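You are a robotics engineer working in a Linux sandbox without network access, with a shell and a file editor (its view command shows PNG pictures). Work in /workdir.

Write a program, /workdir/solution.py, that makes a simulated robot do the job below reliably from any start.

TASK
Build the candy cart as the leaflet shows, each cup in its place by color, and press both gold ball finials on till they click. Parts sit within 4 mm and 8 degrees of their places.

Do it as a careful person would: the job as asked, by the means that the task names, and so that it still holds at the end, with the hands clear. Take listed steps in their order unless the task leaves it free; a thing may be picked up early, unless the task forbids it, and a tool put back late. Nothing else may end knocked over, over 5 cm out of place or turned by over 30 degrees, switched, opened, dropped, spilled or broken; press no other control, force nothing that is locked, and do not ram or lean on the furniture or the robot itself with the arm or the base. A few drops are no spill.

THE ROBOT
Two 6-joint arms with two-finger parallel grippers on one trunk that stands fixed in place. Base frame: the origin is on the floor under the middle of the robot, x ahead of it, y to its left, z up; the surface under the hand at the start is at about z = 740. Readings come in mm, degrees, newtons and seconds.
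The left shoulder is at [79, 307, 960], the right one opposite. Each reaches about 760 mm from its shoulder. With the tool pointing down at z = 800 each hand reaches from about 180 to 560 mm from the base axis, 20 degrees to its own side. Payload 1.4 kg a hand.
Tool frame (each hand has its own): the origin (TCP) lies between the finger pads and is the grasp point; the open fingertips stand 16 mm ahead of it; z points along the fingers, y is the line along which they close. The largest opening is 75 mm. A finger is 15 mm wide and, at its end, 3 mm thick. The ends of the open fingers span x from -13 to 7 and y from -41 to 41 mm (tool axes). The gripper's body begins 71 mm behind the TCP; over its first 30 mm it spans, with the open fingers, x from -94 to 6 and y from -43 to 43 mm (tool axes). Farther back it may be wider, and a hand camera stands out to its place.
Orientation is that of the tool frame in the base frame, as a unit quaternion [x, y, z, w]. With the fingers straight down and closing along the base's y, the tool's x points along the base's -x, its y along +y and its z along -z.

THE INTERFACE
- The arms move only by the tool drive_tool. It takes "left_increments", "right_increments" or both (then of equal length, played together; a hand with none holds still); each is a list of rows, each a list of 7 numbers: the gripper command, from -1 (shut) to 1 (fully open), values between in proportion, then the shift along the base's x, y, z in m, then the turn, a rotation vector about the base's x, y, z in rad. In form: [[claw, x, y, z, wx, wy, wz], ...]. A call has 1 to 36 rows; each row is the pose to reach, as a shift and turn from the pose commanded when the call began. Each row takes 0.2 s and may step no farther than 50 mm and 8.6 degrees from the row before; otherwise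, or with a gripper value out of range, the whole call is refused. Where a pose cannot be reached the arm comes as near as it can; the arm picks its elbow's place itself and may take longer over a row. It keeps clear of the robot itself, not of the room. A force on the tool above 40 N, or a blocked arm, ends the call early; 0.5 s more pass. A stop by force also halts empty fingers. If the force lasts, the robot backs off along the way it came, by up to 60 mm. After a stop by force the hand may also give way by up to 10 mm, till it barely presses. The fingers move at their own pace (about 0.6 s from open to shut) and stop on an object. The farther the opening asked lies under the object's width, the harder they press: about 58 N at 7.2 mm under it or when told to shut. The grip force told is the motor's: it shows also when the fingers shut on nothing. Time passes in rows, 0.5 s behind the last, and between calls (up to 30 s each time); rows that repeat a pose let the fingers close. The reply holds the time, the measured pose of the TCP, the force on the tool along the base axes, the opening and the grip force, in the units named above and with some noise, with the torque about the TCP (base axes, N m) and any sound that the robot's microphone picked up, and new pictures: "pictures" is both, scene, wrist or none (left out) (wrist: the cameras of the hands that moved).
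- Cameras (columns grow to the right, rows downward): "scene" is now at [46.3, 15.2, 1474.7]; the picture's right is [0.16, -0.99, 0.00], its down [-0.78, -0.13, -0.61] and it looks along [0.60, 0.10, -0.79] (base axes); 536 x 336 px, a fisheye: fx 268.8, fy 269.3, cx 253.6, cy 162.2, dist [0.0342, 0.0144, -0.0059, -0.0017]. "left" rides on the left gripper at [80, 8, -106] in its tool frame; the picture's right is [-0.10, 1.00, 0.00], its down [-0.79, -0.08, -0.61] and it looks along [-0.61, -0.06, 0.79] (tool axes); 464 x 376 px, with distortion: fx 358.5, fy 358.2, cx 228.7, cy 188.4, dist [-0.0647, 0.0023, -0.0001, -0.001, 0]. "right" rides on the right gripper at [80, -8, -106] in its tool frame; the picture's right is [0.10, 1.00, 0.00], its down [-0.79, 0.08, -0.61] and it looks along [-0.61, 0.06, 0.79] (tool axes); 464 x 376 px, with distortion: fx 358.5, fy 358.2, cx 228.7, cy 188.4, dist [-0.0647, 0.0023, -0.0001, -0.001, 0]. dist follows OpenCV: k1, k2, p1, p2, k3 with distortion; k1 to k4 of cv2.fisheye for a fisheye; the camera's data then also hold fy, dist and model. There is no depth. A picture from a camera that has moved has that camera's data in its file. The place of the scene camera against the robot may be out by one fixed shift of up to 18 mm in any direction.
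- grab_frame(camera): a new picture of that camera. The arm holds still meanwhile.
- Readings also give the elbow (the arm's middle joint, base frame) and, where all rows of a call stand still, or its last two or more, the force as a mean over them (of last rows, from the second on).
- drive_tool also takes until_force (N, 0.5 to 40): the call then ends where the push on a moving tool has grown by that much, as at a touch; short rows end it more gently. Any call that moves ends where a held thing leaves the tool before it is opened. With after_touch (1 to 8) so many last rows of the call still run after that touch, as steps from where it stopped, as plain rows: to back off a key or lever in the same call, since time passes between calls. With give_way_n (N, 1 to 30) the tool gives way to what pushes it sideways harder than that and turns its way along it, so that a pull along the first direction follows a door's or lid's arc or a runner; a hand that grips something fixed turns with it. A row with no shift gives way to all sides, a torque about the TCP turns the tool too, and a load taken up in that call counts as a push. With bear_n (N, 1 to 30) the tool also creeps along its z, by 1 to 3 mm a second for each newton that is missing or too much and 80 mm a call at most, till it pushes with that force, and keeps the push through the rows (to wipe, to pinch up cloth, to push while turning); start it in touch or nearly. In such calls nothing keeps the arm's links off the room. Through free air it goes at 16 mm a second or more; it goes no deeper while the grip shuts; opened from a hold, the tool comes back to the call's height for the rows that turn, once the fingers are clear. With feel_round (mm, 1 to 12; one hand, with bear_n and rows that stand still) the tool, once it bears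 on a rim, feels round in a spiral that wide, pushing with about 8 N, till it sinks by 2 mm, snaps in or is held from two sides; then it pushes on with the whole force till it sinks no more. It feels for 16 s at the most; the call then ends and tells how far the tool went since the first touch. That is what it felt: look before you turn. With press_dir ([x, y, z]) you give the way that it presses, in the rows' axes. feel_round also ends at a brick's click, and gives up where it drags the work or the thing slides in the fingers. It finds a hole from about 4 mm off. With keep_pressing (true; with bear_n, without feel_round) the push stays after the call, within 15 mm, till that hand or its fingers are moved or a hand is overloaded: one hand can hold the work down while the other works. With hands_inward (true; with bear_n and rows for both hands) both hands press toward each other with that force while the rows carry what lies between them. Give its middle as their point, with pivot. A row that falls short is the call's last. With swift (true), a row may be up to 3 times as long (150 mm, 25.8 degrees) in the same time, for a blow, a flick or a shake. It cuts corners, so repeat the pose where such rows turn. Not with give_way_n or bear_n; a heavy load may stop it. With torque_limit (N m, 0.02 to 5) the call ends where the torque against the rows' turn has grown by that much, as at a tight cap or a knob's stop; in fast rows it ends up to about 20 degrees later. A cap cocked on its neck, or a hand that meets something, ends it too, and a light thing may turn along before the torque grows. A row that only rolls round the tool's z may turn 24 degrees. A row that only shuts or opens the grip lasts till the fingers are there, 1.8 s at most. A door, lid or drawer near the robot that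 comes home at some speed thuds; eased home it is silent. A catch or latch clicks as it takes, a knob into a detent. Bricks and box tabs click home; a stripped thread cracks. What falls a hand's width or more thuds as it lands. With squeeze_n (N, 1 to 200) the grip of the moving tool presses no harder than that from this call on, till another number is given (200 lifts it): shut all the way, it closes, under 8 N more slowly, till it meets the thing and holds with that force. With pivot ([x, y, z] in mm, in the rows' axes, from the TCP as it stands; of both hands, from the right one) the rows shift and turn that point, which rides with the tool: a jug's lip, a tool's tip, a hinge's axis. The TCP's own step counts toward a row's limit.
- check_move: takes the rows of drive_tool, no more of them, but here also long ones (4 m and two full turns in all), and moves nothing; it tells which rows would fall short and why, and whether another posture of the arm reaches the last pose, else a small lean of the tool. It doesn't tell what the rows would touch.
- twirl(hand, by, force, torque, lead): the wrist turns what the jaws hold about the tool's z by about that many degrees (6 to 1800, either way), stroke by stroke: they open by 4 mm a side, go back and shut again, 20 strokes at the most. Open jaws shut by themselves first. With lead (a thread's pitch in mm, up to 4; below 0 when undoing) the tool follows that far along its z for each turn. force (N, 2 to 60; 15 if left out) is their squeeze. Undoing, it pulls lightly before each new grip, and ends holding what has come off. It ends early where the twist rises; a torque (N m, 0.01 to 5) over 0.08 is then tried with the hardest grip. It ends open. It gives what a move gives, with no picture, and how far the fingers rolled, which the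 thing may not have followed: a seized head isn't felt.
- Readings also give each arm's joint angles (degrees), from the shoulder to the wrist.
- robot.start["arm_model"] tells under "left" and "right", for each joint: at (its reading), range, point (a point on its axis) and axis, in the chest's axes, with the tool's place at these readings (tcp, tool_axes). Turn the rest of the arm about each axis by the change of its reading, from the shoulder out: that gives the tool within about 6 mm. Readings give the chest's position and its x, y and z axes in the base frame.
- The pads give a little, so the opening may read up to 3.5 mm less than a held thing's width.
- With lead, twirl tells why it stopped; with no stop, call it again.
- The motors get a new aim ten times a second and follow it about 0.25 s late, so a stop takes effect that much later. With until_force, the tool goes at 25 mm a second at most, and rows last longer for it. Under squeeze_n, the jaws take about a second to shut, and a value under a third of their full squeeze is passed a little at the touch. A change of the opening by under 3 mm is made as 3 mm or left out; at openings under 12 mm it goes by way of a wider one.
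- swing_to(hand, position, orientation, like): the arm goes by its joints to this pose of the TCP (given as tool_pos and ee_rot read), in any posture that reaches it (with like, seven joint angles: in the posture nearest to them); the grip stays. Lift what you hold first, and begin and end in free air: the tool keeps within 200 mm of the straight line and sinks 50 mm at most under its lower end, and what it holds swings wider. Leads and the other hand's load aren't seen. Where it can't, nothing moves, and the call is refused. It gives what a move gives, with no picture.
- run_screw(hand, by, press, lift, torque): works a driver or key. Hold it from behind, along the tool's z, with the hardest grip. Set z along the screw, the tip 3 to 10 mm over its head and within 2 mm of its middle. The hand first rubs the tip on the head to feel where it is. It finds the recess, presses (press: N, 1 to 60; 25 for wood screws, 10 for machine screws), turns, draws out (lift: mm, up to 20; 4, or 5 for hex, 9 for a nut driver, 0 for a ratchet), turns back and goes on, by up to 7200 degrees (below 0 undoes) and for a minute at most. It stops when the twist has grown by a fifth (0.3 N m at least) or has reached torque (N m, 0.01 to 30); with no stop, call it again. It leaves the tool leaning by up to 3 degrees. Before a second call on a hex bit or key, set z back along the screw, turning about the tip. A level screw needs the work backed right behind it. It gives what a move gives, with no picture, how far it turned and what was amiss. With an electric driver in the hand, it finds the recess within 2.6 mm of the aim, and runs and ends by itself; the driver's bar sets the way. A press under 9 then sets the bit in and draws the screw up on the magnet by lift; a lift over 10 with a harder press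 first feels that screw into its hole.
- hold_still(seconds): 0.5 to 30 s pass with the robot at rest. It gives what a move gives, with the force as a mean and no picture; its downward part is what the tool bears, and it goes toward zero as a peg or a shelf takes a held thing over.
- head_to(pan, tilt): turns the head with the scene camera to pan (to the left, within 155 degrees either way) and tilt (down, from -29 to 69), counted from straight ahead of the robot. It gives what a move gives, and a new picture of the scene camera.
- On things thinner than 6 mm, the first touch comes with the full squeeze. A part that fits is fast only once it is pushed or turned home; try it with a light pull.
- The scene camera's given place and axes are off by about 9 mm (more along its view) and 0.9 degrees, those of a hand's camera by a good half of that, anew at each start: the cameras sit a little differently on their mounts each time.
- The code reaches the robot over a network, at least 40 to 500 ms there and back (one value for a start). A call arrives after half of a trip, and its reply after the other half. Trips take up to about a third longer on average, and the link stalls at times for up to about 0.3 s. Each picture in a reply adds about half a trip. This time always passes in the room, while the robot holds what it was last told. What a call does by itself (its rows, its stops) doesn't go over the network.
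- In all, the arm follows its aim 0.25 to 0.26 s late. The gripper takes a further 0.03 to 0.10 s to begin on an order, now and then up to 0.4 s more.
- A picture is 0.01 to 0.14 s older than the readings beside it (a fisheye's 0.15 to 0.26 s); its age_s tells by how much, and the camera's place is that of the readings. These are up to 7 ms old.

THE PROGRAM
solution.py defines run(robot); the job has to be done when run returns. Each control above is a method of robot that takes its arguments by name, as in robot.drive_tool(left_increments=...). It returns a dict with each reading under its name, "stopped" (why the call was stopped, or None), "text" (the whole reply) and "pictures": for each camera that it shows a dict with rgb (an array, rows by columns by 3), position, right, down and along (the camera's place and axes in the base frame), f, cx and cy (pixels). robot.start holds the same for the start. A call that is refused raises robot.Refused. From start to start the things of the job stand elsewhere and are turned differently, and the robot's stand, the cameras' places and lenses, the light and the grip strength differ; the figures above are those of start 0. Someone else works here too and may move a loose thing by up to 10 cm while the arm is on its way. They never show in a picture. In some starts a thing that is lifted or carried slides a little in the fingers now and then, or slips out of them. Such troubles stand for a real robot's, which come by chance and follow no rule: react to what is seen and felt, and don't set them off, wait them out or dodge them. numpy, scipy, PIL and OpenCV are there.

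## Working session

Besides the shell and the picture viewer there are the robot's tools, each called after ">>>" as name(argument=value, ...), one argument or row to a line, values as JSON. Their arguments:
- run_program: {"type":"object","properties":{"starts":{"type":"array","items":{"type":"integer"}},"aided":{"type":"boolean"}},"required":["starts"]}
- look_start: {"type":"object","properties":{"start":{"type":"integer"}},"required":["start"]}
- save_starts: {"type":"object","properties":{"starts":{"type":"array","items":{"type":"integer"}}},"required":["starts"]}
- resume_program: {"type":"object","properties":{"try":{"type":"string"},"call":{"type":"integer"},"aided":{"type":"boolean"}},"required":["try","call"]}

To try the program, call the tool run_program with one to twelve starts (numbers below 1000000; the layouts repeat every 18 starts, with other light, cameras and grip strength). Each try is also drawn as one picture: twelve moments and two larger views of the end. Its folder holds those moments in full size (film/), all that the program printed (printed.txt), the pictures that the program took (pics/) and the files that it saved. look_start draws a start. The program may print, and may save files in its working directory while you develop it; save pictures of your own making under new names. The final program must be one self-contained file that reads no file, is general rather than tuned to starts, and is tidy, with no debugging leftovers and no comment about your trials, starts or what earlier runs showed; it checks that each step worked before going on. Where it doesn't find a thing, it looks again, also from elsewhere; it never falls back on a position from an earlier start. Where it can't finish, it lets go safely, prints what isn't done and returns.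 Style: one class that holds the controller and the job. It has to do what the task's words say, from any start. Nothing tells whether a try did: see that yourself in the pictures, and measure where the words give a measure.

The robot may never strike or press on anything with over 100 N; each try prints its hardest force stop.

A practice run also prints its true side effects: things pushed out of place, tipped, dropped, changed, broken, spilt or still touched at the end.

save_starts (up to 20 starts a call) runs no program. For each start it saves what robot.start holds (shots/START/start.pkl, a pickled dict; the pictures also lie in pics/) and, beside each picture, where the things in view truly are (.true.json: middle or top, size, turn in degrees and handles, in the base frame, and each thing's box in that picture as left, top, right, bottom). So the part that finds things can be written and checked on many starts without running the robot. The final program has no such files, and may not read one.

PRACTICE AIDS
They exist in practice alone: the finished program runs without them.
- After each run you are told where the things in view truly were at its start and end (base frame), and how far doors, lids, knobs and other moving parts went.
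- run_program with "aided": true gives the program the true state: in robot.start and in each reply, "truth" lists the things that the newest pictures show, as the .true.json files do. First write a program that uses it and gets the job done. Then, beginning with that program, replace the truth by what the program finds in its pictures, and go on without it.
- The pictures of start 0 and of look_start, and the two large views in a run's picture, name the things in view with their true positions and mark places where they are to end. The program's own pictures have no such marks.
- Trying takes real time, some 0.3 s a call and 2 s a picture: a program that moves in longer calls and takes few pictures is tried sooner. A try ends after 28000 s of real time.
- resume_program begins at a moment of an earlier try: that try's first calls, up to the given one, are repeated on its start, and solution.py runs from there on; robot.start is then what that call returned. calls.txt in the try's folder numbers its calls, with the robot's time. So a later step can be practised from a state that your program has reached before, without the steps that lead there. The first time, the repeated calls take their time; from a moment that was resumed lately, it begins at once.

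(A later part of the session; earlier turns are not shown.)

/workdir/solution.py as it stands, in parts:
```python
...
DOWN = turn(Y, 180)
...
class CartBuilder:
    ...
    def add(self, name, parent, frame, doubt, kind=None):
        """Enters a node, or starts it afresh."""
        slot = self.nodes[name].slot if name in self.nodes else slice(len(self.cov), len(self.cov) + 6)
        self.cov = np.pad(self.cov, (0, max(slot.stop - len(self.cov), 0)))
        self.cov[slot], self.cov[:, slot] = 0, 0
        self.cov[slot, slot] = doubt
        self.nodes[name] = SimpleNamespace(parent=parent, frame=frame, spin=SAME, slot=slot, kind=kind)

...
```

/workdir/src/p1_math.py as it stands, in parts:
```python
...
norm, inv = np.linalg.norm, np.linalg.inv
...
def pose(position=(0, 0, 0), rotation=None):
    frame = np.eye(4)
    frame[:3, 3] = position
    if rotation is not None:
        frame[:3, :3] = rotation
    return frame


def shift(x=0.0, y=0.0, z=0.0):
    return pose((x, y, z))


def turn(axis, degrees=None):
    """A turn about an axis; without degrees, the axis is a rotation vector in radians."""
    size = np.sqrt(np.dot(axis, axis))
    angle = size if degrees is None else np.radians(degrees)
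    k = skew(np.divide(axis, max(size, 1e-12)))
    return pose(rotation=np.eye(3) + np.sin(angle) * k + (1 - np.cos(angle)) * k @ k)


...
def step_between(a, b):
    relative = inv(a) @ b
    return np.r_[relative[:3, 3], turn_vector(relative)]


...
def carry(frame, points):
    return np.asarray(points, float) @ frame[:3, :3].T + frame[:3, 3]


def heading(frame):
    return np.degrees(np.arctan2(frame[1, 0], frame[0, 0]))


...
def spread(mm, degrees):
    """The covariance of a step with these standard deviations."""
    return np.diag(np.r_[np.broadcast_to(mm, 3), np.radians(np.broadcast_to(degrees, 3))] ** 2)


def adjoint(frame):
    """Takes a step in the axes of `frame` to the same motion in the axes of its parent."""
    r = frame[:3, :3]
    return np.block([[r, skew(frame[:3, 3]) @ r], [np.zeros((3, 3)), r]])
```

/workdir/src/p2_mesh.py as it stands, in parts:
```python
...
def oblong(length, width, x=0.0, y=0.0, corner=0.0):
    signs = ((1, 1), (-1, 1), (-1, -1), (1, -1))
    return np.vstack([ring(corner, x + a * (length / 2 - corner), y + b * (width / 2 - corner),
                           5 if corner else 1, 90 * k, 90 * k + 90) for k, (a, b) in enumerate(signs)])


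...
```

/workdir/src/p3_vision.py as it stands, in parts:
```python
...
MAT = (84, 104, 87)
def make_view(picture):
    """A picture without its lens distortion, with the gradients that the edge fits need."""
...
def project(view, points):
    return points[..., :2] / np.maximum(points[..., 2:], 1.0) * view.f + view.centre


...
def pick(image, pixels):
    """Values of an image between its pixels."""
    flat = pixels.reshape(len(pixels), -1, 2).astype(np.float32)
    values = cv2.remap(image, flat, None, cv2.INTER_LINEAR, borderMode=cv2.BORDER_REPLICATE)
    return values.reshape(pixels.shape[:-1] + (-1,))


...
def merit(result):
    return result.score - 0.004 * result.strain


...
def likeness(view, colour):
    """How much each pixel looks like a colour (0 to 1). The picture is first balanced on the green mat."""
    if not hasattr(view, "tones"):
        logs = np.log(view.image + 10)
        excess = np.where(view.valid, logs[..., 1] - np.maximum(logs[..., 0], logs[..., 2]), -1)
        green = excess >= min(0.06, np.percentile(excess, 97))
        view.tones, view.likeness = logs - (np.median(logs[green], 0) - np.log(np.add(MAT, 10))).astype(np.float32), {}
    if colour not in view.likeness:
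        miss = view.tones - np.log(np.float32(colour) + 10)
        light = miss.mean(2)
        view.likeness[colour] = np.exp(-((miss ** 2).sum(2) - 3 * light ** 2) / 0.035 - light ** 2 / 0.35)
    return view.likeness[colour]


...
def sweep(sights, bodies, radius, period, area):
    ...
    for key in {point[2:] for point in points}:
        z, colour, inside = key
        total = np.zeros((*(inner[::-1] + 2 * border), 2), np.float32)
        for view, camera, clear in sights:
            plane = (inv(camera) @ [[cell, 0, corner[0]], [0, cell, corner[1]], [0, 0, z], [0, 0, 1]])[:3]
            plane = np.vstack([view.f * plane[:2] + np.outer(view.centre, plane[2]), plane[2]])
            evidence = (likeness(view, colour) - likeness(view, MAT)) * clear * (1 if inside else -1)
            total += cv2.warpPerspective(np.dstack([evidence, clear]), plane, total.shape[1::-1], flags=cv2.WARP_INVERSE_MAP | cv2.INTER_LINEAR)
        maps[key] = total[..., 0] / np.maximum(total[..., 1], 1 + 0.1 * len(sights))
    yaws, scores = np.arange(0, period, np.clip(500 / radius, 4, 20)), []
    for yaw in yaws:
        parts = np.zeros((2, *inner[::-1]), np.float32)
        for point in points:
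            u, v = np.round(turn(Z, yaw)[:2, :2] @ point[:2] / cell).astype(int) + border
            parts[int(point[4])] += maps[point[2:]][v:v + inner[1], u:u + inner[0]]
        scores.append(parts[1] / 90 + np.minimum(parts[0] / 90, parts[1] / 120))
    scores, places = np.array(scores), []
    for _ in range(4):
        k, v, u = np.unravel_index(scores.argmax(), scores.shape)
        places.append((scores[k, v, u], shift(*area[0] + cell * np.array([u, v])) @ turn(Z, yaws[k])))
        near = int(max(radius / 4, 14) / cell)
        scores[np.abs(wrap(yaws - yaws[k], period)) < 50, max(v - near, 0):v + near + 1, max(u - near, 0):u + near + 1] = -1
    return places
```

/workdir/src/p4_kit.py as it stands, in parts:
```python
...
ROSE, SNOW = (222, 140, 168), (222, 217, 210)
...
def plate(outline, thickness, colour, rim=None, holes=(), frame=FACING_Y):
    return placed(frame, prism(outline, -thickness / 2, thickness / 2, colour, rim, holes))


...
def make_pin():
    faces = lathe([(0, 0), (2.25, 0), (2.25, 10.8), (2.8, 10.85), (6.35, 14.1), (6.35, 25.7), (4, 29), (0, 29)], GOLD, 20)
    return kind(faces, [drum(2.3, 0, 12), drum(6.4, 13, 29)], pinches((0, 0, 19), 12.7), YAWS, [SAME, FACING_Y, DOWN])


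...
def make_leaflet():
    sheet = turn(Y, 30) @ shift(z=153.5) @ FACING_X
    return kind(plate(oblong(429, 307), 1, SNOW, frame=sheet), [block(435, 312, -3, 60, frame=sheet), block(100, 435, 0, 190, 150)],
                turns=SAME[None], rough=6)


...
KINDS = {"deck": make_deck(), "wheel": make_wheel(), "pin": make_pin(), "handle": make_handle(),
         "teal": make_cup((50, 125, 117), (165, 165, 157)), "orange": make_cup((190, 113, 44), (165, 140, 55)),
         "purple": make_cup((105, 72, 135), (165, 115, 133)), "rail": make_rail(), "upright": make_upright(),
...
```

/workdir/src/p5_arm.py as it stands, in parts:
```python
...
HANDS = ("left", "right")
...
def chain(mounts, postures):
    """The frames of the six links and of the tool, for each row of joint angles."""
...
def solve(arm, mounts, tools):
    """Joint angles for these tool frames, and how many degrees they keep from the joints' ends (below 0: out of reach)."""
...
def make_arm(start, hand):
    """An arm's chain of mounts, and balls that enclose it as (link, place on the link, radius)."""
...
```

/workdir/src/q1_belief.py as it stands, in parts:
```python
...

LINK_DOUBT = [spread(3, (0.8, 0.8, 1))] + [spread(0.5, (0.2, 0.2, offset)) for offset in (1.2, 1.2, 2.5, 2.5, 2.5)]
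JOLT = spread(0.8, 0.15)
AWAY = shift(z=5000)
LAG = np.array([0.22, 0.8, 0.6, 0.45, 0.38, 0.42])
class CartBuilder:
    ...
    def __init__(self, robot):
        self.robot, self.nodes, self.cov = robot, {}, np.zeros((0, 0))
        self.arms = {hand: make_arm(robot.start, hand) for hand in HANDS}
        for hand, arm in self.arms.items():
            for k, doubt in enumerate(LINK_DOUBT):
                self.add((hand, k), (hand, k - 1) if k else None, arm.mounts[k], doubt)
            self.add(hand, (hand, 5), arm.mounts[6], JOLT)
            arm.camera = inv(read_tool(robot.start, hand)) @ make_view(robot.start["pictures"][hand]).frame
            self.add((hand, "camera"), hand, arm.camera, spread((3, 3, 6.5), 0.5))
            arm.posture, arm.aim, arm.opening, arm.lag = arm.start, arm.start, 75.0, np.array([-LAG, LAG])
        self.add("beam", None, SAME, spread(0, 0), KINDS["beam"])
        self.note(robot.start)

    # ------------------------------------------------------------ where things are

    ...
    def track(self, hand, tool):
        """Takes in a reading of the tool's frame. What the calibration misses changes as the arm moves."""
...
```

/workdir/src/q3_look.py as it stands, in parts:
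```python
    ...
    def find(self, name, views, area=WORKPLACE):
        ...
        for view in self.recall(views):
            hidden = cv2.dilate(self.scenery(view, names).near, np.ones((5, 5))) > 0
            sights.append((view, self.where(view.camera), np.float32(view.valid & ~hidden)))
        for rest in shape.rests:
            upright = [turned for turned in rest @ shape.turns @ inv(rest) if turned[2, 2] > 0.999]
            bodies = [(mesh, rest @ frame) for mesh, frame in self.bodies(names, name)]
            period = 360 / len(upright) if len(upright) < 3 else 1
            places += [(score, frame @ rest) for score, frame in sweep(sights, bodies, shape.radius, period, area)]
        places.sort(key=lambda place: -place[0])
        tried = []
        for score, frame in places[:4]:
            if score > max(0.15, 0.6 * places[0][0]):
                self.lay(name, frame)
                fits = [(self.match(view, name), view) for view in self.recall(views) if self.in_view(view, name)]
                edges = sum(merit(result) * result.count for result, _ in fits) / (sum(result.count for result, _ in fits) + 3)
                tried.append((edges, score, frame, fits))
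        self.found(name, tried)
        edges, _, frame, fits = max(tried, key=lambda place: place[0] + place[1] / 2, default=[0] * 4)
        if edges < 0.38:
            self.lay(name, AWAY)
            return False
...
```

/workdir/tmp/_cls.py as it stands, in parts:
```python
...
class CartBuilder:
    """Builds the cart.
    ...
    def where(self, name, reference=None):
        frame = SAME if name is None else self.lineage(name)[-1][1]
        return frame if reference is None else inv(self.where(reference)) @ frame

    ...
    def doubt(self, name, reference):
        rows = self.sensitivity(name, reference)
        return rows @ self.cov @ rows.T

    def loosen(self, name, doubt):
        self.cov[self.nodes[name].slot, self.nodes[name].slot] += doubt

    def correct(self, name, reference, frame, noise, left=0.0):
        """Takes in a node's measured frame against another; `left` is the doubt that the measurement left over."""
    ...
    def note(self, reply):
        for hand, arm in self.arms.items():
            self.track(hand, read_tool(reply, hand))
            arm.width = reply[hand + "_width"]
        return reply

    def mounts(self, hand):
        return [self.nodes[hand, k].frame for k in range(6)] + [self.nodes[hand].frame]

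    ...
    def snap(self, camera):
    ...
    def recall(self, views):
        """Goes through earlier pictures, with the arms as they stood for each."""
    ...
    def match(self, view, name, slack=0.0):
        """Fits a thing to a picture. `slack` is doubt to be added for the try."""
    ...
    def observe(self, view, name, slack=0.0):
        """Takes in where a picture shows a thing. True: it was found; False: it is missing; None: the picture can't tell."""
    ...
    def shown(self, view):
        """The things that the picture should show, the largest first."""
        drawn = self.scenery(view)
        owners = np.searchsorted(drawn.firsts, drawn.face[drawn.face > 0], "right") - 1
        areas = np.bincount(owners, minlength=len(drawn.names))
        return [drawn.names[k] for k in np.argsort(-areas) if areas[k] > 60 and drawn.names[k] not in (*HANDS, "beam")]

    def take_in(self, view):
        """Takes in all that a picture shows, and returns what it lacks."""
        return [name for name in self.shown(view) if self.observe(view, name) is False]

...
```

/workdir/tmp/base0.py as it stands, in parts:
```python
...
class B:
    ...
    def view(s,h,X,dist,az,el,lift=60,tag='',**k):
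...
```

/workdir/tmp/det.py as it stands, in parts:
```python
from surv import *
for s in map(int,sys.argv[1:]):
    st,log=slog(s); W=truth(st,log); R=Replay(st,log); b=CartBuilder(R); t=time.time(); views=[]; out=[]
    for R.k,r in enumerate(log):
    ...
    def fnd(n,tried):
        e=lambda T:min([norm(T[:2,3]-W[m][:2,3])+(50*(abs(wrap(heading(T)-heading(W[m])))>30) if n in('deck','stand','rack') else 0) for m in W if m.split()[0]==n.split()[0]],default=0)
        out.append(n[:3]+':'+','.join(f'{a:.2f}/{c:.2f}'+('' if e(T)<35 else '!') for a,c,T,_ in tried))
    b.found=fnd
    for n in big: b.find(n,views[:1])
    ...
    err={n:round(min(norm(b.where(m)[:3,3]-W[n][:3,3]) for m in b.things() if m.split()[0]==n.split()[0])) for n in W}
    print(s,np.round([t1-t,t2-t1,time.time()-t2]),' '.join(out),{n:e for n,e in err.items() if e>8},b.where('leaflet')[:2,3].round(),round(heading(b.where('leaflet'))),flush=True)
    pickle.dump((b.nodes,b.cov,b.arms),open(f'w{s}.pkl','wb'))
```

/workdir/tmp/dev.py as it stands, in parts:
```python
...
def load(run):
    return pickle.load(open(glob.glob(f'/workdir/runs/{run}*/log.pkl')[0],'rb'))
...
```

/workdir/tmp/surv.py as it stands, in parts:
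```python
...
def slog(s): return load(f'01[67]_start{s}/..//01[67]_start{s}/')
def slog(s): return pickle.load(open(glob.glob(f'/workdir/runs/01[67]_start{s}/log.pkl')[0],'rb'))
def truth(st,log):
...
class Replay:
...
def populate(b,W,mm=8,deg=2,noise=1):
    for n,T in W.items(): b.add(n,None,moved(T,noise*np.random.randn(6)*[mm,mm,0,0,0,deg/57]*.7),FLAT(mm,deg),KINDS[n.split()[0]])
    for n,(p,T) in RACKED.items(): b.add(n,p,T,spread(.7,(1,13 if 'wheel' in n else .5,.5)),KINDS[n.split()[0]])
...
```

View /workdir/tmp/a.png

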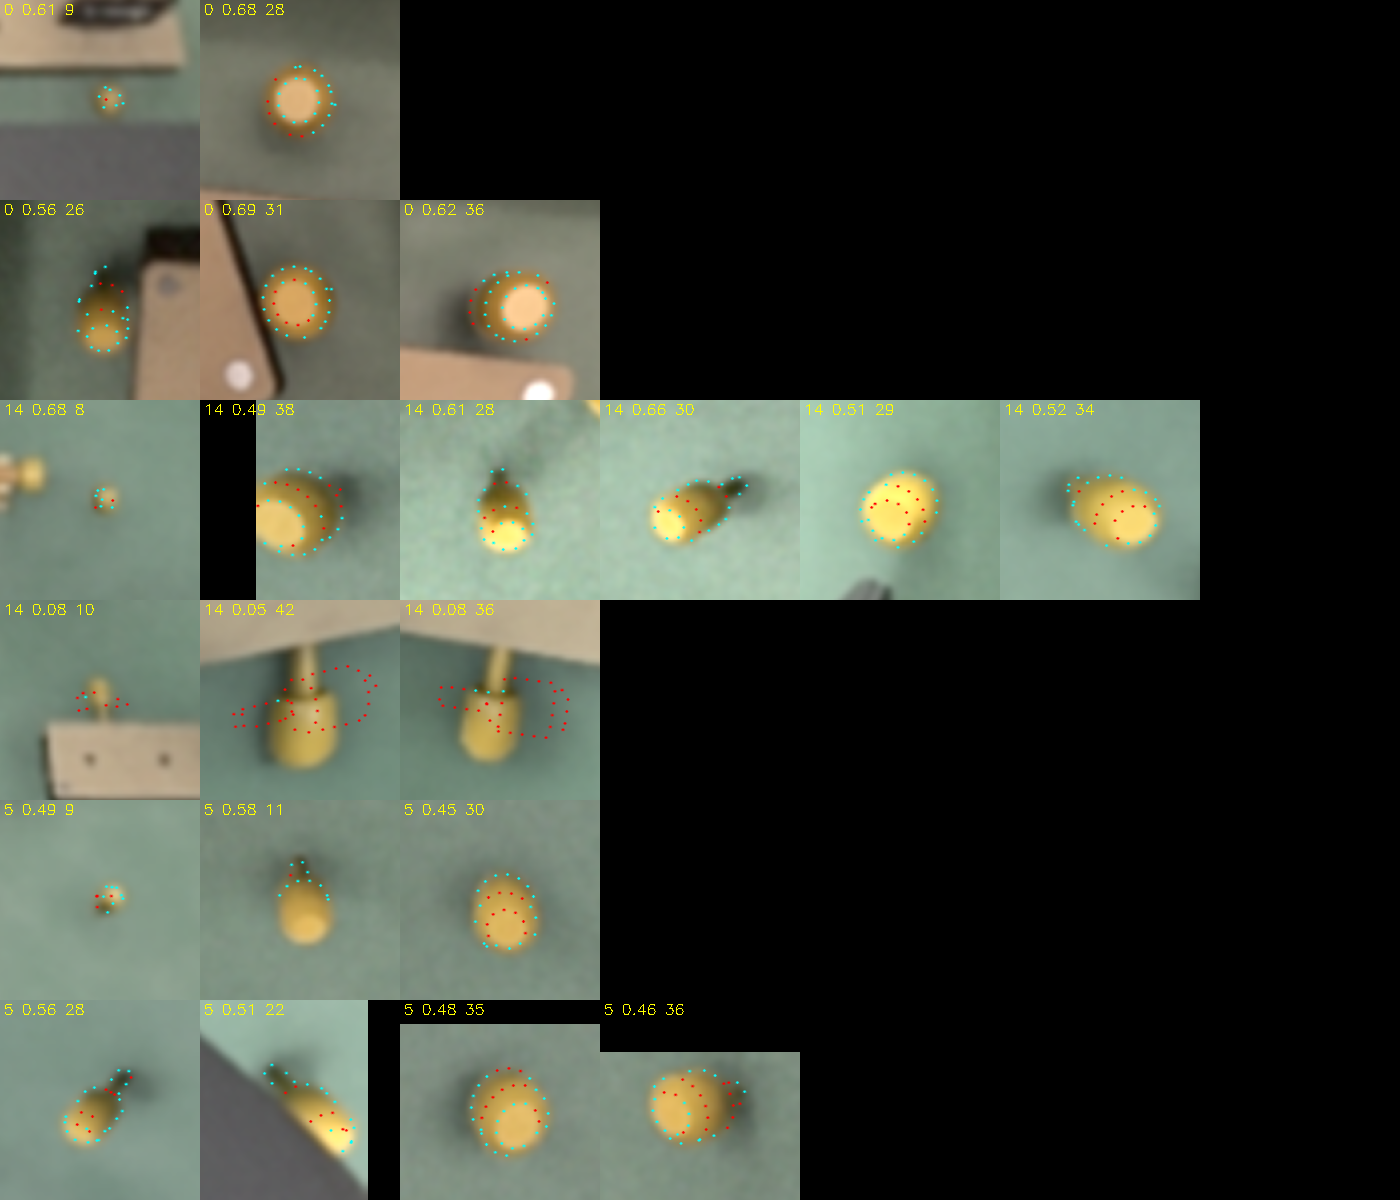

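```bash
cd /workdir/tmp && python3 - <<'E'
p='/workdir/src/p4_kit.py'; s=open(p).read()
s=s.replace("(6.35, 25.7), (4, 29)","(6.35, 25.2), (5.5, 27.5), (4, 29)"); open(p,'w').write(s)
p='/workdir/src/p3_vision.py'; s=open(p).read()
s=s.replace("""        light = miss.mean(2)
        view.likeness[colour] = np.exp(-((miss ** 2).sum(2) - 3 * light ** 2) / 0.035 - light ** 2 / 0.35)
""","""        light, leeway = miss.mean(2), 0.012 + 0.25 * np.log(np.add(colour, 10) / np.add(MAT, 10)).var().item()
        view.likeness[colour] = np.exp(-miss.var(2) / leeway - light ** 2 / 0.4)
""").replace("np.maximum(total[..., 1], 1 + 0.1 * len(sights))","np.maximum(total[..., 1], min(len(sights), 1.6))")
open(p,'w').write(s)
E
export OMP_NUM_THREADS=1 OPENBLAS_NUM_THREADS=1; (python3 det.py 0 1 2 3 4 5 6 7 8 > o1.txt 2>&1 &) ; sleep 1; python3 det.py 9 10 11 12 13 14 15 16 17 > o2.txt 2>&1; sleep 12; cat o1.txt o2.txt | sed 's/0\././g'
```

```text
0 [ 3.  3. 17.] lea:.87/.41,.23/.40,.38/.39,.09/.38 rac:.51/.65,.26/.59!,.06/.49!,.11/.48! dec:.58/.76,.46/.67!,.43/.60!,.52/.58 can:.65/.73,.60/.52,.62/.51! sta:.82/.62,.60/.58!,.31/.52!,.55/.49 cra:.58/.69,.52/.51,.52/.46 tea:.71/.33,.05/.23!,.08/.23!,.06/.23! ora:.63/.70 pur:.72/.64 bal:.88/.73,.84/.71 bal:.84/.71 pin:.60/.41,.14/.40!,.46/.40,.43/.40 pin:.14/.40!,.46/.39,.23/.39!,.25/.38! {'pin 1': 30} [523. 125.] 4
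1 [ 3.  3. 17.] lea:.91/.46,.35/.42,.10/.40,.12/.40 rac:.59/.62,.17/.56!,.06/.50!,.45/.50! dec:.63/.73,.51/.66!,.47/.53!,.58/.52! can:.74/.77,.64/.54! sta:.64/.60!,.86/.57,.43/.49!,.61/.46 cra:.58/.68,.55/.49,.47/.44 tea:.69/.26 ora:.60/.71 pur:.72/.60 bal:.87/.74,.81/.69 bal:.81/.70 pin:.40/.59,.55/.58,.14/.41!,.20/.40! pin:.15/.41!,.20/.40!,.63/.40,.18/.40! {'rack': 10, 'canopy': 9, 'orange': 11, 'pin 1': 10, 'ball 2': 10} [629.  -7.] -10
2 [ 3.  2. 16.] lea:.15/.39,.08/.37,.09/.36,.11/.36 rac:.52/.61,.24/.56!,.17/.47!,.37/.47! dec:.48/.69,.40/.58!,.10/.52!,.48/.51! can:.70/.72,.65/.51!,.67/.45 sta:.81/.52,.57/.50!,.40/.47!,.52/.42 cra:.55/.65,.51/.43,.52/.42 tea:.19/.48!,.16/.46!,.18/.46!,.21/.41! ora:.59/.64 pur:.76/.52 bal:.82/.71,.70/.56 bal:.70/.56,.24/.38! pin:.57/.62,.57/.61,.21/.55,.28/.44 pin:.56/.61,.23/.55,.22/.39!,.22/.38! {'canopy': 9, 'teal': 4284, 'ball 2': 9} [. .] 0
3 [ 3.  2. 17.] lea:.87/.44,.30/.40,.11/.39,.10/.38 rac:.51/.58,.25/.54!,.05/.52!,.04/.47! dec:.51/.72,.43/.63!,.36/.58!,.47/.50! can:.58/.74,.53/.50! sta:.67/.59!,.87/.56,.35/.48!,.51/.43! cra:.58/.67 tea:.69/.34 ora:.61/.68 pur:.71/.63 bal:.83/.74,.78/.65,.19/.45! bal:.78/.65,.19/.45!,.26/.41!,.19/.40! pin:.35/.59,.56/.57,.59/.49,.09/.47! pin:.35/.59,.60/.50,.08/.47!,.16/.46! {'rack': 13, 'deck': 12, 'canopy': 11, 'stand': 10, 'cradle': 12, 'teal': 10, 'orange': 9, 'purple': 10, 'pin 1': 11, 'pin 2': 12, 'ball 1': 10, 'ball 2': 9} [691. 102.] -2
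4 [ 3.  2. 17.] lea:.89/.43,.13/.38,.22/.37,.08/.37 rac:.60/.58,.25/.54!,.07/.49!,.19/.44! dec:.64/.71,.50/.64!,.42/.56!,.58/.49! can:.65/.77,.48/.53! sta:.89/.60,.61/.59!,.37/.51!,.56/.49 cra:.59/.65 tea:.38/.37!,.29/.30!,.65/.25,.14/.23! ora:.60/.66 pur:.71/.61 bal:.86/.76,.81/.75 bal:.81/.74 pin:.63/.59,.61/.58,.31/.51,.29/.46 pin:.61/.58,.32/.51,.16/.43!,.13/.42! {'rack': 15, 'deck': 11, 'cradle': 12, 'purple': 10, 'pin 1': 10, 'pin 2': 12} [649. 127.] 0
5 [ 3.  2. 17.] lea:.15/.41,.36/.41,.11/.39,.87/.39 rac:.54/.55,.05/.51!,.08/.49!,.20/.48! dec:.58/.65,.44/.57!,.46/.57!,.49/.47! can:.66/.66,.61/.47!,.65/.46,.62/.42 sta:.67/.55!,.88/.54,.43/.45!,.63/.42 cra:.57/.63,.53/.38 tea:.70/.27 ora:.66/.67 pur:.71/.60 bal:.85/.69,.77/.49 bal:.77/.49,.31/.38! pin:.55/.61,.40/.60,.58/.58,.33/.48 pin:.56/.61,.39/.60,.19/.41!,.19/.39! {} [672. -19.] -4
6 [ 3.  2. 18.] lea:.88/.44,.11/.40,.09/.40,.40/.39 rac:.53/.58,.03/.52!,.24/.49!,.07/.47! dec:.55/.68,.44/.64!,.38/.60!,.49/.50 can:.70/.73,.66/.54!,.65/.54! sta:.66/.57!,.89/.54,.31/.48!,.79/.45 cra:.57/.66,.54/.41 tea:.72/.30 ora:.62/.73 pur:.72/.59 bal:.84/.70,.79/.64,.21/.43! bal:.79/.63,.21/.43!,.20/.41! pin:.61/.60,.56/.57,.27/.47,.29/.46 pin:.56/.57,.26/.47,.21/.45!,.16/.44! {} [698.  64.] 0
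7 [ 3.  2. 2.] lea:.88/.42,.76/.40,.11/.40,.14/.38 rac:.57/.59,.26/.55!,.07/.50!,.05/.46! dec:.60/.71,.46/.61!,.21/.52!,.54/.43 can:.66/.68,.64/.50!,.62/.45 sta:.67/.56!,.86/.52,.32/.47!,.44/.44 cra:.54/.67,.48/.41,.51/.41 tea:.73/.31 ora:.66/.65 pur:.68/.63 bal:.84/.71,.81/.68,.17/.45! bal:.81/.68,.17/.45!,.23/.41! pin:.59/.66,.61/.64,.13/.48!,.19/.46! pin:.59/.65,.13/.48!,.19/.46!,.29/.46 {} [693. 118.] 9
8 [ 3.  2. 18.] lea:.89/.45,.39/.39,.11/.37,.15/.37 rac:.51/.53,.05/.50!,.07/.46!,.25/.45! dec:.55/.62,.37/.58!,.43/.57!,.52/.52 can:.73/.76,.69/.56!,.66/.52! sta:.84/.57,.62/.50!,.31/.48!,.54/.45 cra:.56/.64,.52/.40 tea:.70/.28 ora:.62/.68 pur:.75/.56 bal:.80/.71,.77/.66 bal:.77/.65 pin:.56/.56,.28/.54,.57/.51,.23/.42! pin:.57/.51,.23/.42!,.12/.40!,.13/.40! {'deck': 9, 'canopy': 16, 'stand': 9, 'teal': 12, 'orange': 14, 'purple': 12, 'pin 1': 13, 'pin 2': 10, 'ball 1': 11, 'ball 2': 11} [711. 111.] 7
9 [ 3.  3. 18.] lea:.90/.43,.12/.38,.63/.36,.10/.35 rac:.57/.60,.27/.57!,.13/.48!,.15/.47! dec:.55/.72,.46/.60!,.38/.52!,.50/.50! can:.63/.72,.58/.51!,.59/.48 sta:.84/.56,.63/.53!,.47/.48!,.53/.43 cra:.57/.65,.53/.41 tea:.69/.29 ora:.56/.69 pur:.69/.62 bal:.83/.71,.76/.64 bal:.76/.64,.18/.39! pin:.55/.57,.55/.52,.28/.48,.26/.45 pin:.57/.52,.25/.45,.20/.40!,.25/.39! {'canopy': 9, 'ball 1': 9, 'ball 2': 9} [735.  66.] -3
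10 [ 3.  2. 18.] lea:.88/.44,.33/.42,.10/.40,.08/.40 rac:.55/.60,.24/.56!,.06/.48!,.40/.47! dec:.60/.70,.47/.62!,.44/.56!,.57/.50 can:.69/.80,.66/.54!,.64/.52 sta:.62/.59!,.85/.58,.33/.49!,.50/.45 cra:.55/.64,.50/.47 tea:.66/.32 ora:.56/.65 pur:.70/.64 bal:.78/.73,.84/.70 bal:.78/.73 pin:.59/.63,.36/.57,.58/.55,.24/.47 pin:.37/.58,.58/.55,.19/.44!,.13/.43! {'rack': 16, 'deck': 14, 'canopy': 17, 'stand': 10, 'cradle': 11, 'teal': 12, 'orange': 15, 'purple': 12, 'pin 1': 9, 'pin 2': 15, 'ball 1': 12, 'ball 2': 13} [68.  62.] -2
11 [ 3.  2. 17.] lea:.87/.45,.22/.42,.35/.39,.08/.39 rac:.52/.52,.06/.47!,.05/.46!,.08/.44! dec:.57/.60,.43/.53!,.47/.52!,.19/.43! can:.62/.67,.58/.50!,.58/.46 sta:.64/.55!,.86/.54,.35/.48!,.60/.42 cra:.56/.66,.51/.43,.50/.40 tea:.67/.23 ora:.65/.69 pur:.73/.61 bal:.76/.68,.81/.65,.17/.45!,.22/.45! bal:.76/.68,.17/.45!,.22/.45! pin:.54/.59,.35/.56,.41/.53,.16/.46! pin:.45/.53,.17/.46!,.14/.46!,.15/.46! {'canopy': 13, 'stand': 9, 'teal': 11, 'orange': 11, 'pin 1': 13, 'pin 2': 11, 'ball 1': 9, 'ball 2': 13} [611. 115.] 5
12 [ 3.  2. 16.] lea:.89/.40,.12/.39,.16/.39,.33/.38 rac:.56/.61,.28/.57!,.45/.47!,.08/.45! dec:.56/.70,.45/.66!,.41/.58!,.54/.48! can:.63/.66,.58/.48!,.56/.43! sta:.79/.54,.44/.52!,.48/.48,.51/.48! cra:.54/.63,.49/.43 tea:.60/.22,.09/.17! ora:.55/.60 pur:.72/.57 bal:.74/.67,.69/.62 bal:.69/.62 pin:.38/.64,.56/.63,.54/.62,.31/.46 pin:.38/.63,.53/.62 {'canopy': 9, 'orange': 11, 'ball 2': 9} [70. -52.] -1
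13 [ 3.  3. 16.] lea:.90/.45,.38/.40,.12/.39,.13/.39 rac:.58/.63,.24/.58!,.45/.49!,.07/.48! dec:.63/.72,.51/.64!,.48/.55!,.57/.53! can:.67/.70,.62/.53!,.64/.48 sta:.57/.57!,.85/.57,.40/.49!,.81/.48 cra:.58/.69,.53/.48 tea:.20/.16! ora:.65/.69 pur:.74/.59 bal:.77/.72,.86/.72 bal:.76/.72 pin:.61/.62,.37/.60,.62/.59,.26/.47 pin:.37/.60,.63/.59,.18/.40!,.19/.39! {'teal': 4281} [654. 105.] -6
14 [ 3.  2. 16.] lea:.88/.40,.15/.40,.10/.39,.12/.38 rac:.58/.62,.24/.57!,.44/.48!,.06/.48! dec:.62/.74,.50/.63!,.45/.59!,.55/.54 can:.72/.72,.67/.54,.69/.51! sta:.63/.57!,.81/.53,.46/.49!,.47/.44 cra:.57/.69,.52/.45 tea:.66/.30,.06/.19!,.05/.18! ora:.59/.64 pur:.71/.60 bal:.81/.67,.82/.55 bal:.82/.55 pin:.64/.58,.33/.57,.51/.54,.26/.35 pin:.51/.54,.27/.37,.25/.34 {'pin 2': 21} [641. -74.] -1
15 [ 3.  2. 18.] lea:.87/.44,.81/.37,.12/.37,.44/.36 rac:.57/.56,.07/.49!,.25/.47!,.47/.44! dec:.57/.67,.42/.62!,.36/.51!,.49/.49! can:.68/.68,.62/.51,.63/.48!,.59/.42 sta:.87/.57,.61/.55!,.39/.48!,.73/.46 cra:.56/.65,.51/.45,.50/.40 tea:.36/.40!,.30/.30!,.22/.26!,.13/.25! ora:.67/.62 pur:.73/.62 bal:.83/.71,.80/.68 bal:.79/.68 pin:.57/.62,.57/.61,.29/.54,.28/.47 pin:.56/.62,.30/.47,.19/.46!,.13/.44! {'teal': 4294} [732. 203.] -4
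16 [ 3.  2. 18.] lea:.84/.40,.14/.38,.40/.36,.37/.36 rac:.55/.60,.27/.56!,.04/.46!,.07/.46! dec:.57/.71,.48/.61!,.54/.50,.47/.48! can:.66/.74,.49/.50 sta:.83/.57,.65/.53!,.31/.45!,.54/.43! cra:.58/.67,.53/.42 tea:.56/.27 ora:.52/.70 pur:.67/.63 bal:.84/.72,.80/.66 bal:.80/.67 pin:.57/.57,.27/.47,.13/.42!,.21/.41! pin:.14/.42!,.21/.41!,.12/.40!,.15/.39! {'deck': 9, 'canopy': 11, 'stand': 11, 'teal': 11, 'orange': 13, 'purple': 9, 'pin 1': 10, 'pin 2': 169, 'ball 1': 11, 'ball 2': 14} [748. 109.] -5
17 [ 3.  3. 17.] lea:.90/.44,.24/.40,.09/.40,.13/.39 rac:.55/.55,.06/.52!,.06/.47!,.08/.47! dec:.60/.66,.49/.59!,.59/.51!,.51/.50! can:.66/.69,.64/.53!,.63/.48 sta:.82/.63,.67/.62!,.40/.52!,.45/.49 cra:.62/.70,.57/.45,.57/.45 tea:.04/.24!,.05/.24!,.08/.23!,.04/.23! ora:.60/.64 pur:.65/.59 bal:.86/.73,.86/.71 bal:.86/.70 pin:.63/.67,.29/.57,.33/.53,.64/.52 pin:.34/.52,.64/.52,.18/.42!,.13/.38! {'teal': 4279} [607.  83.] -4
```

```bash
cd /workdir/tmp && cat > t.py <<'E'
from surv import *
for s in (10,3,8,4):
    st,log=slog(s); W=truth(st,log); R=Replay(st,log); b=CartBuilder(R); b.nodes,b.cov,b.arms=pickle.load(open(f'w{s}.pkl','rb'))
    print(s,{n:(b.where(n)[:3,3]-W[n][:3,3]).round().tolist() for n in('rack','deck','canopy','stand')}, np.sqrt(np.diag(b.doubt('deck',None)))[:3].round(1))
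    for h in HANDS: print('  ',h,[(step_between(b.arms[h].mounts[k],b.nodes[h,k].frame)*[1,1,1,57.3,57.3,57.3]).round(1).tolist() for k in (0,)],[round(step_between(b.arms[h].mounts[k],b.nodes[h,k].frame)[5]*57.3,1).item() for k in range(1,6)])
    v=make_view(log[0]['pictures']['scene']); print('   scene',(step_between(v.frame,b.where(('scene','camera')))*[1,1,1,57.3,57.3,57.3]).round(1))
    likeness(v,MAT); p=project(v,carry(b.where('leaflet',('scene','camera'))@turn(Y,30),[[0,y,z] for y in range(-200,200,9) for z in range(10,300,9)])); print('   leaflet',np.percentile(np.exp(pick(v.tones,p))-10,[25,50,75],axis=0).round().tolist())
E
python3 t.py
```

```text
10 {'rack': [13.0, -9.0, 0.0], 'deck': [7.0, -12.0, -0.0], 'canopy': [-2.0, -16.0, -0.0], 'stand': [-1.0, -10.0, 0.0]} [2.3 3.1 0.2]
   left [[-5.8, 0.5, 5.6, 0.4, 0.0, 1.1]] [0.4, -2.1, -2.3, -1.4, 1.1]
   right [[3.5, -0.6, -1.7, 0.1, -0.3, -1.0]] [0.8, -0.9, 1.9, 1.7, -0.0]
   scene [ 3.2  1.6 24.4 -0.1  0.8  0.8]
   leaflet [[163.0, 151.0, 140.0], [195.0, 191.0, 182.0], [206.0, 203.0, 194.0]]
3 {'rack': [-13.0, 4.0, 0.0], 'deck': [-11.0, 4.0, -0.0], 'canopy': [-10.0, 4.0, -0.0], 'stand': [-10.0, 2.0, 0.0]} [3.  2.4 0.2]
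   left [[0.2, -2.2, 2.8, 0.9, -0.1, 0.6]] [0.7, 0.1, 2.6, 3.1, -2.9]
   right [[-0.4, -1.2, -1.6, -0.2, 0.2, -0.3]] [0.3, -0.8, 2.3, -2.9, -2.7]
   scene [-5.4  7.4  3.9 -0.7 -0.7 -0.9]
   leaflet [[167.0, 156.0, 145.0], [196.0, 193.0, 186.0], [206.0, 204.0, 196.0]]
8 {'rack': [-3.0, 7.0, 0.0], 'deck': [0.0, 9.0, -0.0], 'canopy': [10.0, 12.0, -0.0], 'stand': [8.0, 5.0, 0.0]} [3.5 2.3 0.2]
   left [[-2.7, -3.4, 2.5, 0.6, -0.1, -1.5]] [0.9, -0.8, 1.7, -0.6, 1.7]
   right [[-2.1, -3.0, -2.6, -0.3, -0.2, 1.2]] [0.4, -1.7, -1.8, 0.4, 0.7]
   scene [ 5.  -0.6  0.8 -0.7 -0.7 -0. ]
   leaflet [[167.0, 156.0, 145.0], [201.0, 197.0, 187.0], [213.0, 209.0, 199.0]]
4 {'rack': [15.0, -1.0, 0.0], 'deck': [11.0, -3.0, -0.0], 'canopy': [7.0, -4.0, -0.0], 'stand': [7.0, -2.0, -0.0]} [3.2 2.3 0.2]
   left [[-4.2, 0.8, 4.9, -0.0, 0.5, 1.1]] [0.2, -1.3, -3.3, 1.8, -1.5]
   right [[3.2, 0.7, -3.3, 0.6, -1.1, -1.4]] [1.3, -0.9, -0.2, -2.7, -0.2]
   scene [-3.4  0.1  8.7  0.2  0.4  0.8]
   leaflet [[168.0, 156.0, 144.0], [202.0, 200.0, 189.0], [215.0, 212.0, 201.0]]
```

```bash
cd /workdir/tmp && cat > cal4.py <<'E'
from surv import *
import dev
D=[]
for s in range(int(sys.argv[1]),18,2):
    st,log=slog(s); W=truth(st,log); R=Replay(st,log); b=CartBuilder(R); W.pop('pin 2') if s==14 else 0
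    populate(b,W,mm=.5,deg=.35,noise=0); views=[]
    for R.k,r in enumerate(log):
        b.note(r); c=list(r['pictures'])[0]; v=b.snap(c); v.cam=c; views.append(v)
        if c in HANDS: b.observe(v,c)
    for v in b.recall(views[1:]): b.take_in(v)
    for v in b.recall(views[1:]):
        h=v.cam; keep=(pickle.dumps((b.cov,{n:x.frame for n,x in b.nodes.items()})))
        res=[(n,b.match(v,n)) for n in b.shown(v)]
        b.loosen(h,spread(30,8))
        for n,r in res:
            if r.count>20 and merit(r)>.45: b.correct(n,v.camera,r.frame,r.noise,r.cov*0)
        a=b.arms[h]; F=chain(a.mounts,a.posture)[0]
        D.append(dict(s=s,h=h,q=a.posture,F=F,mounts=a.mounts,e=step_between(F[6],b.where(h)),C=b.doubt(h,None)))
        b.cov,fr=pickle.loads(keep)
        for n in fr: b.nodes[n].frame=fr[n]
pickle.dump(D,open(f'cal4_{sys.argv[1]}.pkl','wb'))
E
export OMP_NUM_THREADS=1 OPENBLAS_NUM_THREADS=1; python3 cal4.py 0 & python3 cal4.py 1; wait
cat > cal5.py <<'E'
from dev import *
from scipy.optimize import minimize
D=pickle.load(open('cal4_0.pkl','rb'))+pickle.load(open('cal4_1.pkl','rb'))
names=[f'off{k}' for k in range(6)]+['bx','by','bz','brx','bry']+['tx','ty','tz','trx','try']+['lmm','ldeg']+['sag1','sag2','sag3']
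def cols(d):
    F=d['F']; back=inv(F[6]); r=np.radians(1); out=[]
    A=[adjoint(back@F[k]) for k in range(6)]
    out+=[[A[k][:,5]*r] for k in range(6)]
    B=adjoint(back@pose(F[0][:3,3])); out+=[[B[:,k]*(1 if k<3 else r)] for k in range(5)]
    out+=[[np.eye(6)[k]*(1 if k<3 else r)] for k in range(5)]
    out+=[[A[k][:,j] for k in range(1,6) for j in range(3)],[A[k][:,j]*r for k in range(1,6) for j in (3,4)]]
    ms=[(1,(F[1][:3,3]+F[2][:3,3])/2,1.2),(2,(F[2][:3,3]+F[3][:3,3])/2,1.0),(3,F[4][:3,3],.5),(5,carry(F[6],(-30,0,-100)),.8)]
    out+=[[A[k][:,5]*r*sum(np.cross(p-F[k][:3,3],[0,0,-9.81*m])@F[k][:3,2]/1000 for l,p,m in ms if l>=k)] for k in (1,2,3)]
    return [np.array(c).T for c in out]
G={}
for d in D: G.setdefault((d['s'],d['h']),[]).append(d)
from scipy.linalg import block_diag
P=[]
for g in G.values():
    c=[cols(d) for d in g]; M=[np.vstack([x[k] for x in c]) for k in range(len(names))]
    bl=[block_diag(*[x[k]@x[k].T for x in c]) for k in range(6)]
    P.append((np.concatenate([d['e'] for d in g]),block_diag(*[d['C'] for d in g]),np.array([m@m.T for m in M]+bl+[block_diag(*[spread(1,0)]*len(g)),block_diag(*[spread(0,1)]*len(g))]),np.hstack([M[k] for k in (1,2,3,8,11,13,18,19,20)])))
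names+=[f'play{k}' for k in range(6)]+['jmm','jdeg']
def nll(x):
    v=np.exp(2*x[:len(names)]); mu=x[len(names):]; f=0; g=np.zeros(len(x))
    for e,C,K,M in P:
        S=C+np.tensordot(v,K,1); Si=inv(S); r=e-M@mu; a=Si@r
        f+=.5*(r@a+np.linalg.slogdet(S)[1]); g[:len(names)]+=v*np.tensordot(K,Si-np.outer(a,a),2); g[len(names):]-=M.T@a
    return f+.02*mu@mu,g+np.r_[np.zeros(len(names)),.04*mu]
r=minimize(nll,np.r_[np.zeros(len(names))-1,np.zeros(9)],jac=True,method='L-BFGS-B'); print(r.fun)
print({n:round(float(np.exp(x)),2) for n,x in zip(names,r.x)}); print('means off1 off2 off3 bz tx tz sag1-3',r.x[len(names):])
print('raw err sd',np.array([d['e'] for d in D]).std(0)*[1,1,1,57,57,57],'meas sd',np.median([np.sqrt(np.diag(d['C'])) for d in D],0)*[1,1,1,57,57,57])
E
python3 cal5.py
```

```text
-2295.3219611095287
{'off0': 0.54, 'off1': 0.19, 'off2': 0.37, 'off3': 1.73, 'off4': 1.88, 'off5': 2.41, 'bx': 8.08, 'by': 3.08, 'bz': 0.03, 'brx': 0.21, 'bry': 0.85, 'tx': 0.08, 'ty': 0.01, 'tz': 0.03, 'trx': 0.0, 'try': 0.0, 'lmm': 0.0, 'ldeg': 0.0, 'sag1': 0.0, 'sag2': 0.01, 'sag3': 0.0, 'play0': 0.0, 'play1': 0.0, 'play2': 0.0, 'play3': 0.0, 'play4': 0.0, 'play5': 0.0, 'jmm': 0.0, 'jdeg': 0.0}
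means off1 off2 off3 bz tx tz sag1-3 [ 1.34 -0.78  0.24 -2.93  1.57 -1.23 -0.04  0.06  0.51]
raw err sd [3.27 4.79 2.38 2.02 1.99 2.68] meas sd [0.74 0.71 0.79 0.21 0.2  0.23]
```

```bash
cd /workdir/tmp && cat > cal6.py <<'E'
from dev import *
from scipy.linalg import block_diag
D=pickle.load(open('cal4_0.pkl','rb'))+pickle.load(open('cal4_1.pkl','rb'))
G={}
for d in D: G.setdefault((d['s'],d['h']),[]).append(d)
r=np.radians(1); out=[]
for k,g in G.items():
    M=np.vstack([np.c_[np.array([adjoint(inv(d['F'][6])@d['F'][j])[:,5]*r for j in range(6)]).T,adjoint(inv(d['F'][6]))[:,:3]] for d in g])
    e=np.concatenate([d['e'] for d in g]); Ci=inv(block_diag(*[d['C'] for d in g])); H=M.T@Ci@M+np.diag(1/np.r_[[3]*6,[15]*3]**2)
    x=np.linalg.solve(H,M.T@Ci@e); res=e-M@x; out.append(np.r_[x,res@Ci@res/len(e)])
    if k[0]<5: print(k,out[-1].round(1))
out=np.array(out); print('mean',out.mean(0),'\nsd',out.std(0),'\npost sd',np.sqrt(np.diag(inv(H))))
for h in HANDS:
    o=out[[k[1]==h for k in G]]; A=np.c_[o[:,:6],np.ones(len(o))]; c=np.linalg.lstsq(A,o[:,6:9],rcond=None)[0]; print(h,'\n',c.T.round(1),(o[:,6:9]-A@c).std(0))
E
python3 cal6.py
```

```text
(0, 'left') [ 1.1  0.  -1.2  1.5  3.8 -4.5  3.  -6.4 -5.1  0.4]
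(0, 'right') [ 0.1 -0.1 -1.   1.5 -0.2  3.2  3.4 -2.7 -7.4  3.4]
(2, 'left') [ 0.5 -0.2 -1.6  1.1  2.   2.7 -1.2  0.2 -9.   0.6]
(2, 'right') [-0.1  0.3 -1.9  3.2 -0.8 -0.9  5.7 -1.7 -8.5  0.6]
(4, 'left') [  0.4  -0.8  -1.9  -2.1   1.6  -1.4 -15.9  -2.1 -11.1   0.6]
(4, 'right') [-0.6 -0.1 -1.2  0.7 -2.6 -0.  -0.3 -3.6 -7.8  3.4]
(1, 'left') [  0.4  -0.6  -1.6  -1.1   1.2  -1.2 -10.1  -1.5 -10.2   2.4]
(1, 'right') [ 0.7 -0.1 -1.1  3.4  2.7  1.5 10.9  0.9 -8.6  2.4]
(3, 'left') [ 1.2 -0.5 -0.3  3.6  3.3 -2.6 15.7 -2.1 -7.   2. ]
(3, 'right') [-0.8  0.6 -1.9  3.1 -2.8 -2.8  6.8 -1.4 -6.3  0.3]
mean [ 0.27 -0.05 -1.41  1.58  0.63 -0.07  2.14  0.01 -7.71  1.52] 
sd [0.52 0.35 0.56 1.65 1.81 2.45 7.98 3.34 1.64 0.95] 
post sd [0.08 0.15 0.31 0.35 0.07 0.12 0.42 0.41 1.7 ]
left 
 [[ 0.9  1.1  5.   3.9 -0.1  0.1  2.8]
 [ 5.1  0.7  0.5 -0.1 -2.5  0.7  1.7]
 [-1.5  6.6  3.7 -0.7  0.6 -0.  -0.8]] [0.43 0.46 0.4 ]
right 
 [[ 0.4  0.7  4.6  4.1 -0.1 -0.   2.1]
 [-6.  -0.6  0.2 -0.2  2.6 -0.7  0.1]
 [-0.5  5.2  2.7 -0.5  0.2 -0.1 -2.9]] [0.38 0.43 0.27]
```

```bash
cd /workdir/tmp && cat >> cal6.py <<'E'
from surv import slog
from scipy.optimize import minimize
st,_=slog(0); arms={h:make_arm(st,h) for h in HANDS}
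def errs(p):
    E=[]
    for k,x in zip(G,out):
        a=arms[k[1]]; sd=1 if k[1]=='left' else -1; T=shift(p[0],sd*p[1],p[2])@DOWN; F=chain(a.mounts,solve(a,a.mounts,T)[0])[0]
        E.append((sum(np.cross(F[j][:3,2],T[:3,3]-F[j][:3,3])*r*x[j] for j in range(6))+x[6:9])*[1,sd,1])
    return np.array(E)
o=minimize(lambda p:errs(p).var(0).sum(),[380,300,950],method='Nelder-Mead'); print(o.x,errs(o.x).mean(0),errs(o.x).std(0))
print([ (np.round(slog(s)[0]['left_tool_pos']),np.round(slog(s)[0]['right_tool_pos'])) for s in range(3)])
E
python3 cal6.py | tail -2
```

```text
[440.34 303.79 914.83] [ 1.93  0.52 -1.1 ] [0.5  0.61 0.63]
[(array([ 295.,  406., 1004.]), array([ 325., -273., 1006.])), (array([ 288.,  423., 1004.]), array([ 284., -175., 1007.])), (array([ 308.,  126., 1007.]), array([ 279., -182., 1006.]))]
```

```bash
cd /workdir/tmp && python3 - <<'E'
p='/workdir/src/q1_belief.py'; s=open(p).read()
s=s.replace("""LINK_DOUBT = [spread(3, (0.8, 0.8, 1))] + [spread(0.5, (0.2, 0.2, offset)) for offset in (1.2, 1.2, 2.5, 2.5, 2.5)]
""","""LINK_DOUBT = [spread(15, (0.3, 0.3, 0.7))] + [spread(0.3, (0.1, 0.1, offset)) for offset in (0.6, 0.8, 2, 2, 2.6)]
DROOP = (0, 0, -1.3, 1.5, 0, 0)
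""")
s=s.replace("else None, arm.mounts[k], doubt)","else None, arm.mounts[k] @ turn(Z, DROOP[k]), doubt)")
s=s.replace("""np.array([-LAG, LAG])
""","""np.array([-LAG, LAG])
            truest = shift(arm.foot[0] + 380, arm.foot[1], 915) @ DOWN
            self.track(hand, truest)
            self.correct(hand, None, shift(2, 0, -1) @ truest, spread(1.5, 90))
""")
open(p,'w').write(s)
p='/workdir/src/p3_vision.py'; s=open(p).read()
s=s.replace("""        view.likeness[colour] = np.exp(-miss.var(2) / leeway - light ** 2 / 0.4)
""","""        busy = (cv2.blur(light ** 2, (5, 5)) - cv2.blur(light, (5, 5)) ** 2) / 0.01 if colour == MAT else 0
        view.likeness[colour] = np.exp(-miss.var(2) / leeway - light ** 2 / 0.4 - busy)
""")
s=s.replace("""    for _ in range(4):
        k, v, u""","""    for _ in range(6):
        k, v, u""")
open(p,'w').write(s)
p='/workdir/src/p4_kit.py'; s=open(p).read()
s=s.replace("plate(oblong(429, 307), 1, SNOW, frame=sheet)","plate(oblong(429, 307), 1, (280, 275, 260), frame=sheet)").replace("(165, 165, 157)","(180, 182, 174)")
open(p,'w').write(s)
p='/workdir/src/q3_look.py'; s=open(p).read()
s=s.replace("""        places.sort(key=lambda place: -place[0])
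        tried = []
        for score, frame in places[:4]:
            if score > max(0.15, 0.6 * places[0][0]):
""","""        tried = []
        for score, frame in places:
            if score > max(0.15, 0.65 * max(score for score, _ in places)):
""")
open(p,'w').write(s)
s=open('det.py').read()
a=s.index("        out.append(n[:3]"); c=s.index("    b.found=fnd")
s=s[:a]+"""        g=[(a+c/2,a,c) for a,c,T,_ in tried if e(T)<35 and (n!='leaflet' or a>.7)]; w=[(a+c/2,a,c) for a,c,T,_ in tried if e(T)>=35]
        g=max(g,default=(0,0,0)); w=max(w,default=(0,0,0)); ST.setdefault(n.split()[0],[]).append([*g,*w,len(tried)])
        if g[0]<w[0]+.1 or g[1]<.45: out.append(f'{n}: good {g[1]:.2f}/{g[2]:.2f} wrong {w[1]:.2f}/{w[2]:.2f}')
"""+s[c:]
s=s.replace("for s in map","ST={}\nfor s in map").replace("if e>8},b.where('leaflet')[:2,3].round(),round(heading(b.where('leaflet'))),","if e>6},")
s+="for n,x in ST.items(): x=np.array(x); print(n,'good min',x[:,1:3].min(0),'med',np.median(x[:,1:3],0),'wrong max',x[:,4:6].max(0),x[:,6].mean().round(1))\n"
open('det.py','w').write(s)
E
export OMP_NUM_THREADS=1 OPENBLAS_NUM_THREADS=1; python3 det.py 0 1 2 3 4 5 6 7 8 > o1.txt 2>&1 & python3 det.py 9 10 11 12 13 14 15 16 17 > o2.txt 2>&1; wait; cat o1.txt o2.txt
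```

```text
0 [ 3.  2. 18.]  {}
1 [ 4.  2. 21.]  {}
2 [ 4.  2. 18.]  {}
3 [ 3.  2. 23.]  {}
4 [ 3.  2. 19.]  {}
5 [ 4.  2. 19.]  {}
6 [ 4.  2. 22.]  {}
7 [ 3.  2. 21.]  {}
8 [ 4.  2. 19.]  {}
leaflet good min [0.77 0.43] med [0.88 0.54] wrong max [0. 0.] 6.0
rack good min [0.51 0.53] med [0.53 0.59] wrong max [0.42 0.56] 6.0
deck good min [0.49 0.6 ] med [0.57 0.68] wrong max [0.59 0.65] 5.0
canopy good min [0.58 0.63] med [0.66 0.68] wrong max [0.68 0.53] 2.6
stand good min [0.81 0.51] med [0.86 0.54] wrong max [0.65 0.61] 6.0
cradle good min [0.55 0.64] med [0.57 0.66] wrong max [0. 0.] 2.7
teal good min [0.66 0.53] med [0.7  0.54] wrong max [0.44 0.36] 1.2
orange good min [0.57 0.6 ] med [0.61 0.66] wrong max [0. 0.] 1.0
purple good min [0.68 0.54] med [0.71 0.59] wrong max [0. 0.] 1.0
ball good min [0.71 0.45] med [0.82 0.67] wrong max [0.22 0.42] 1.8
pin good min [0.54 0.41] med [0.59 0.56] wrong max [0.29 0.41] 8.3
9 [ 4.  2. 19.]  {}
10 [ 4.  2. 19.]  {}
11 [ 4.  2. 23.] pin 2: good 0.43/0.51 wrong 0.28/0.41 {}
12 [ 4.  2. 17.]  {}
13 [ 3.  2. 18.]  {}
14 [ 3.  2. 18.]  {'pin 2': 21}
15 [ 4.  2. 21.]  {}
16 [ 4.  2. 20.] pin 2: good 0.00/0.00 wrong 0.25/0.35 {'pin 2': 173}
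17 [ 4.  2. 18.]  {}
leaflet good min [0.85 0.52] med [0.88 0.53] wrong max [0. 0.] 6.0
rack good min [0.52 0.52] med [0.55 0.59] wrong max [0.47 0.59] 6.0
deck good min [0.54 0.56] med [0.57 0.69] wrong max [0.57 0.62] 5.1
canopy good min [0.61 0.62] med [0.66 0.67] wrong max [0.69 0.54] 3.4
stand good min [0.79 0.51] med [0.85 0.57] wrong max [0.65 0.63] 6.0
cradle good min [0.54 0.64] med [0.57 0.66] wrong max [0. 0.] 2.9
teal good min [0.57 0.48] med [0.68 0.55] wrong max [0.44 0.37] 1.2
orange good min [0.51 0.59] med [0.61 0.62] wrong max [0. 0.] 1.0
purple good min [0.65 0.53] med [0.71 0.61] wrong max [0. 0.] 1.0
ball good min [0.71 0.53] med [0.8  0.65] wrong max [0.21 0.43] 1.7
pin good min [0. 0.] med [0.57 0.59] wrong max [0.28 0.41] 6.6
```

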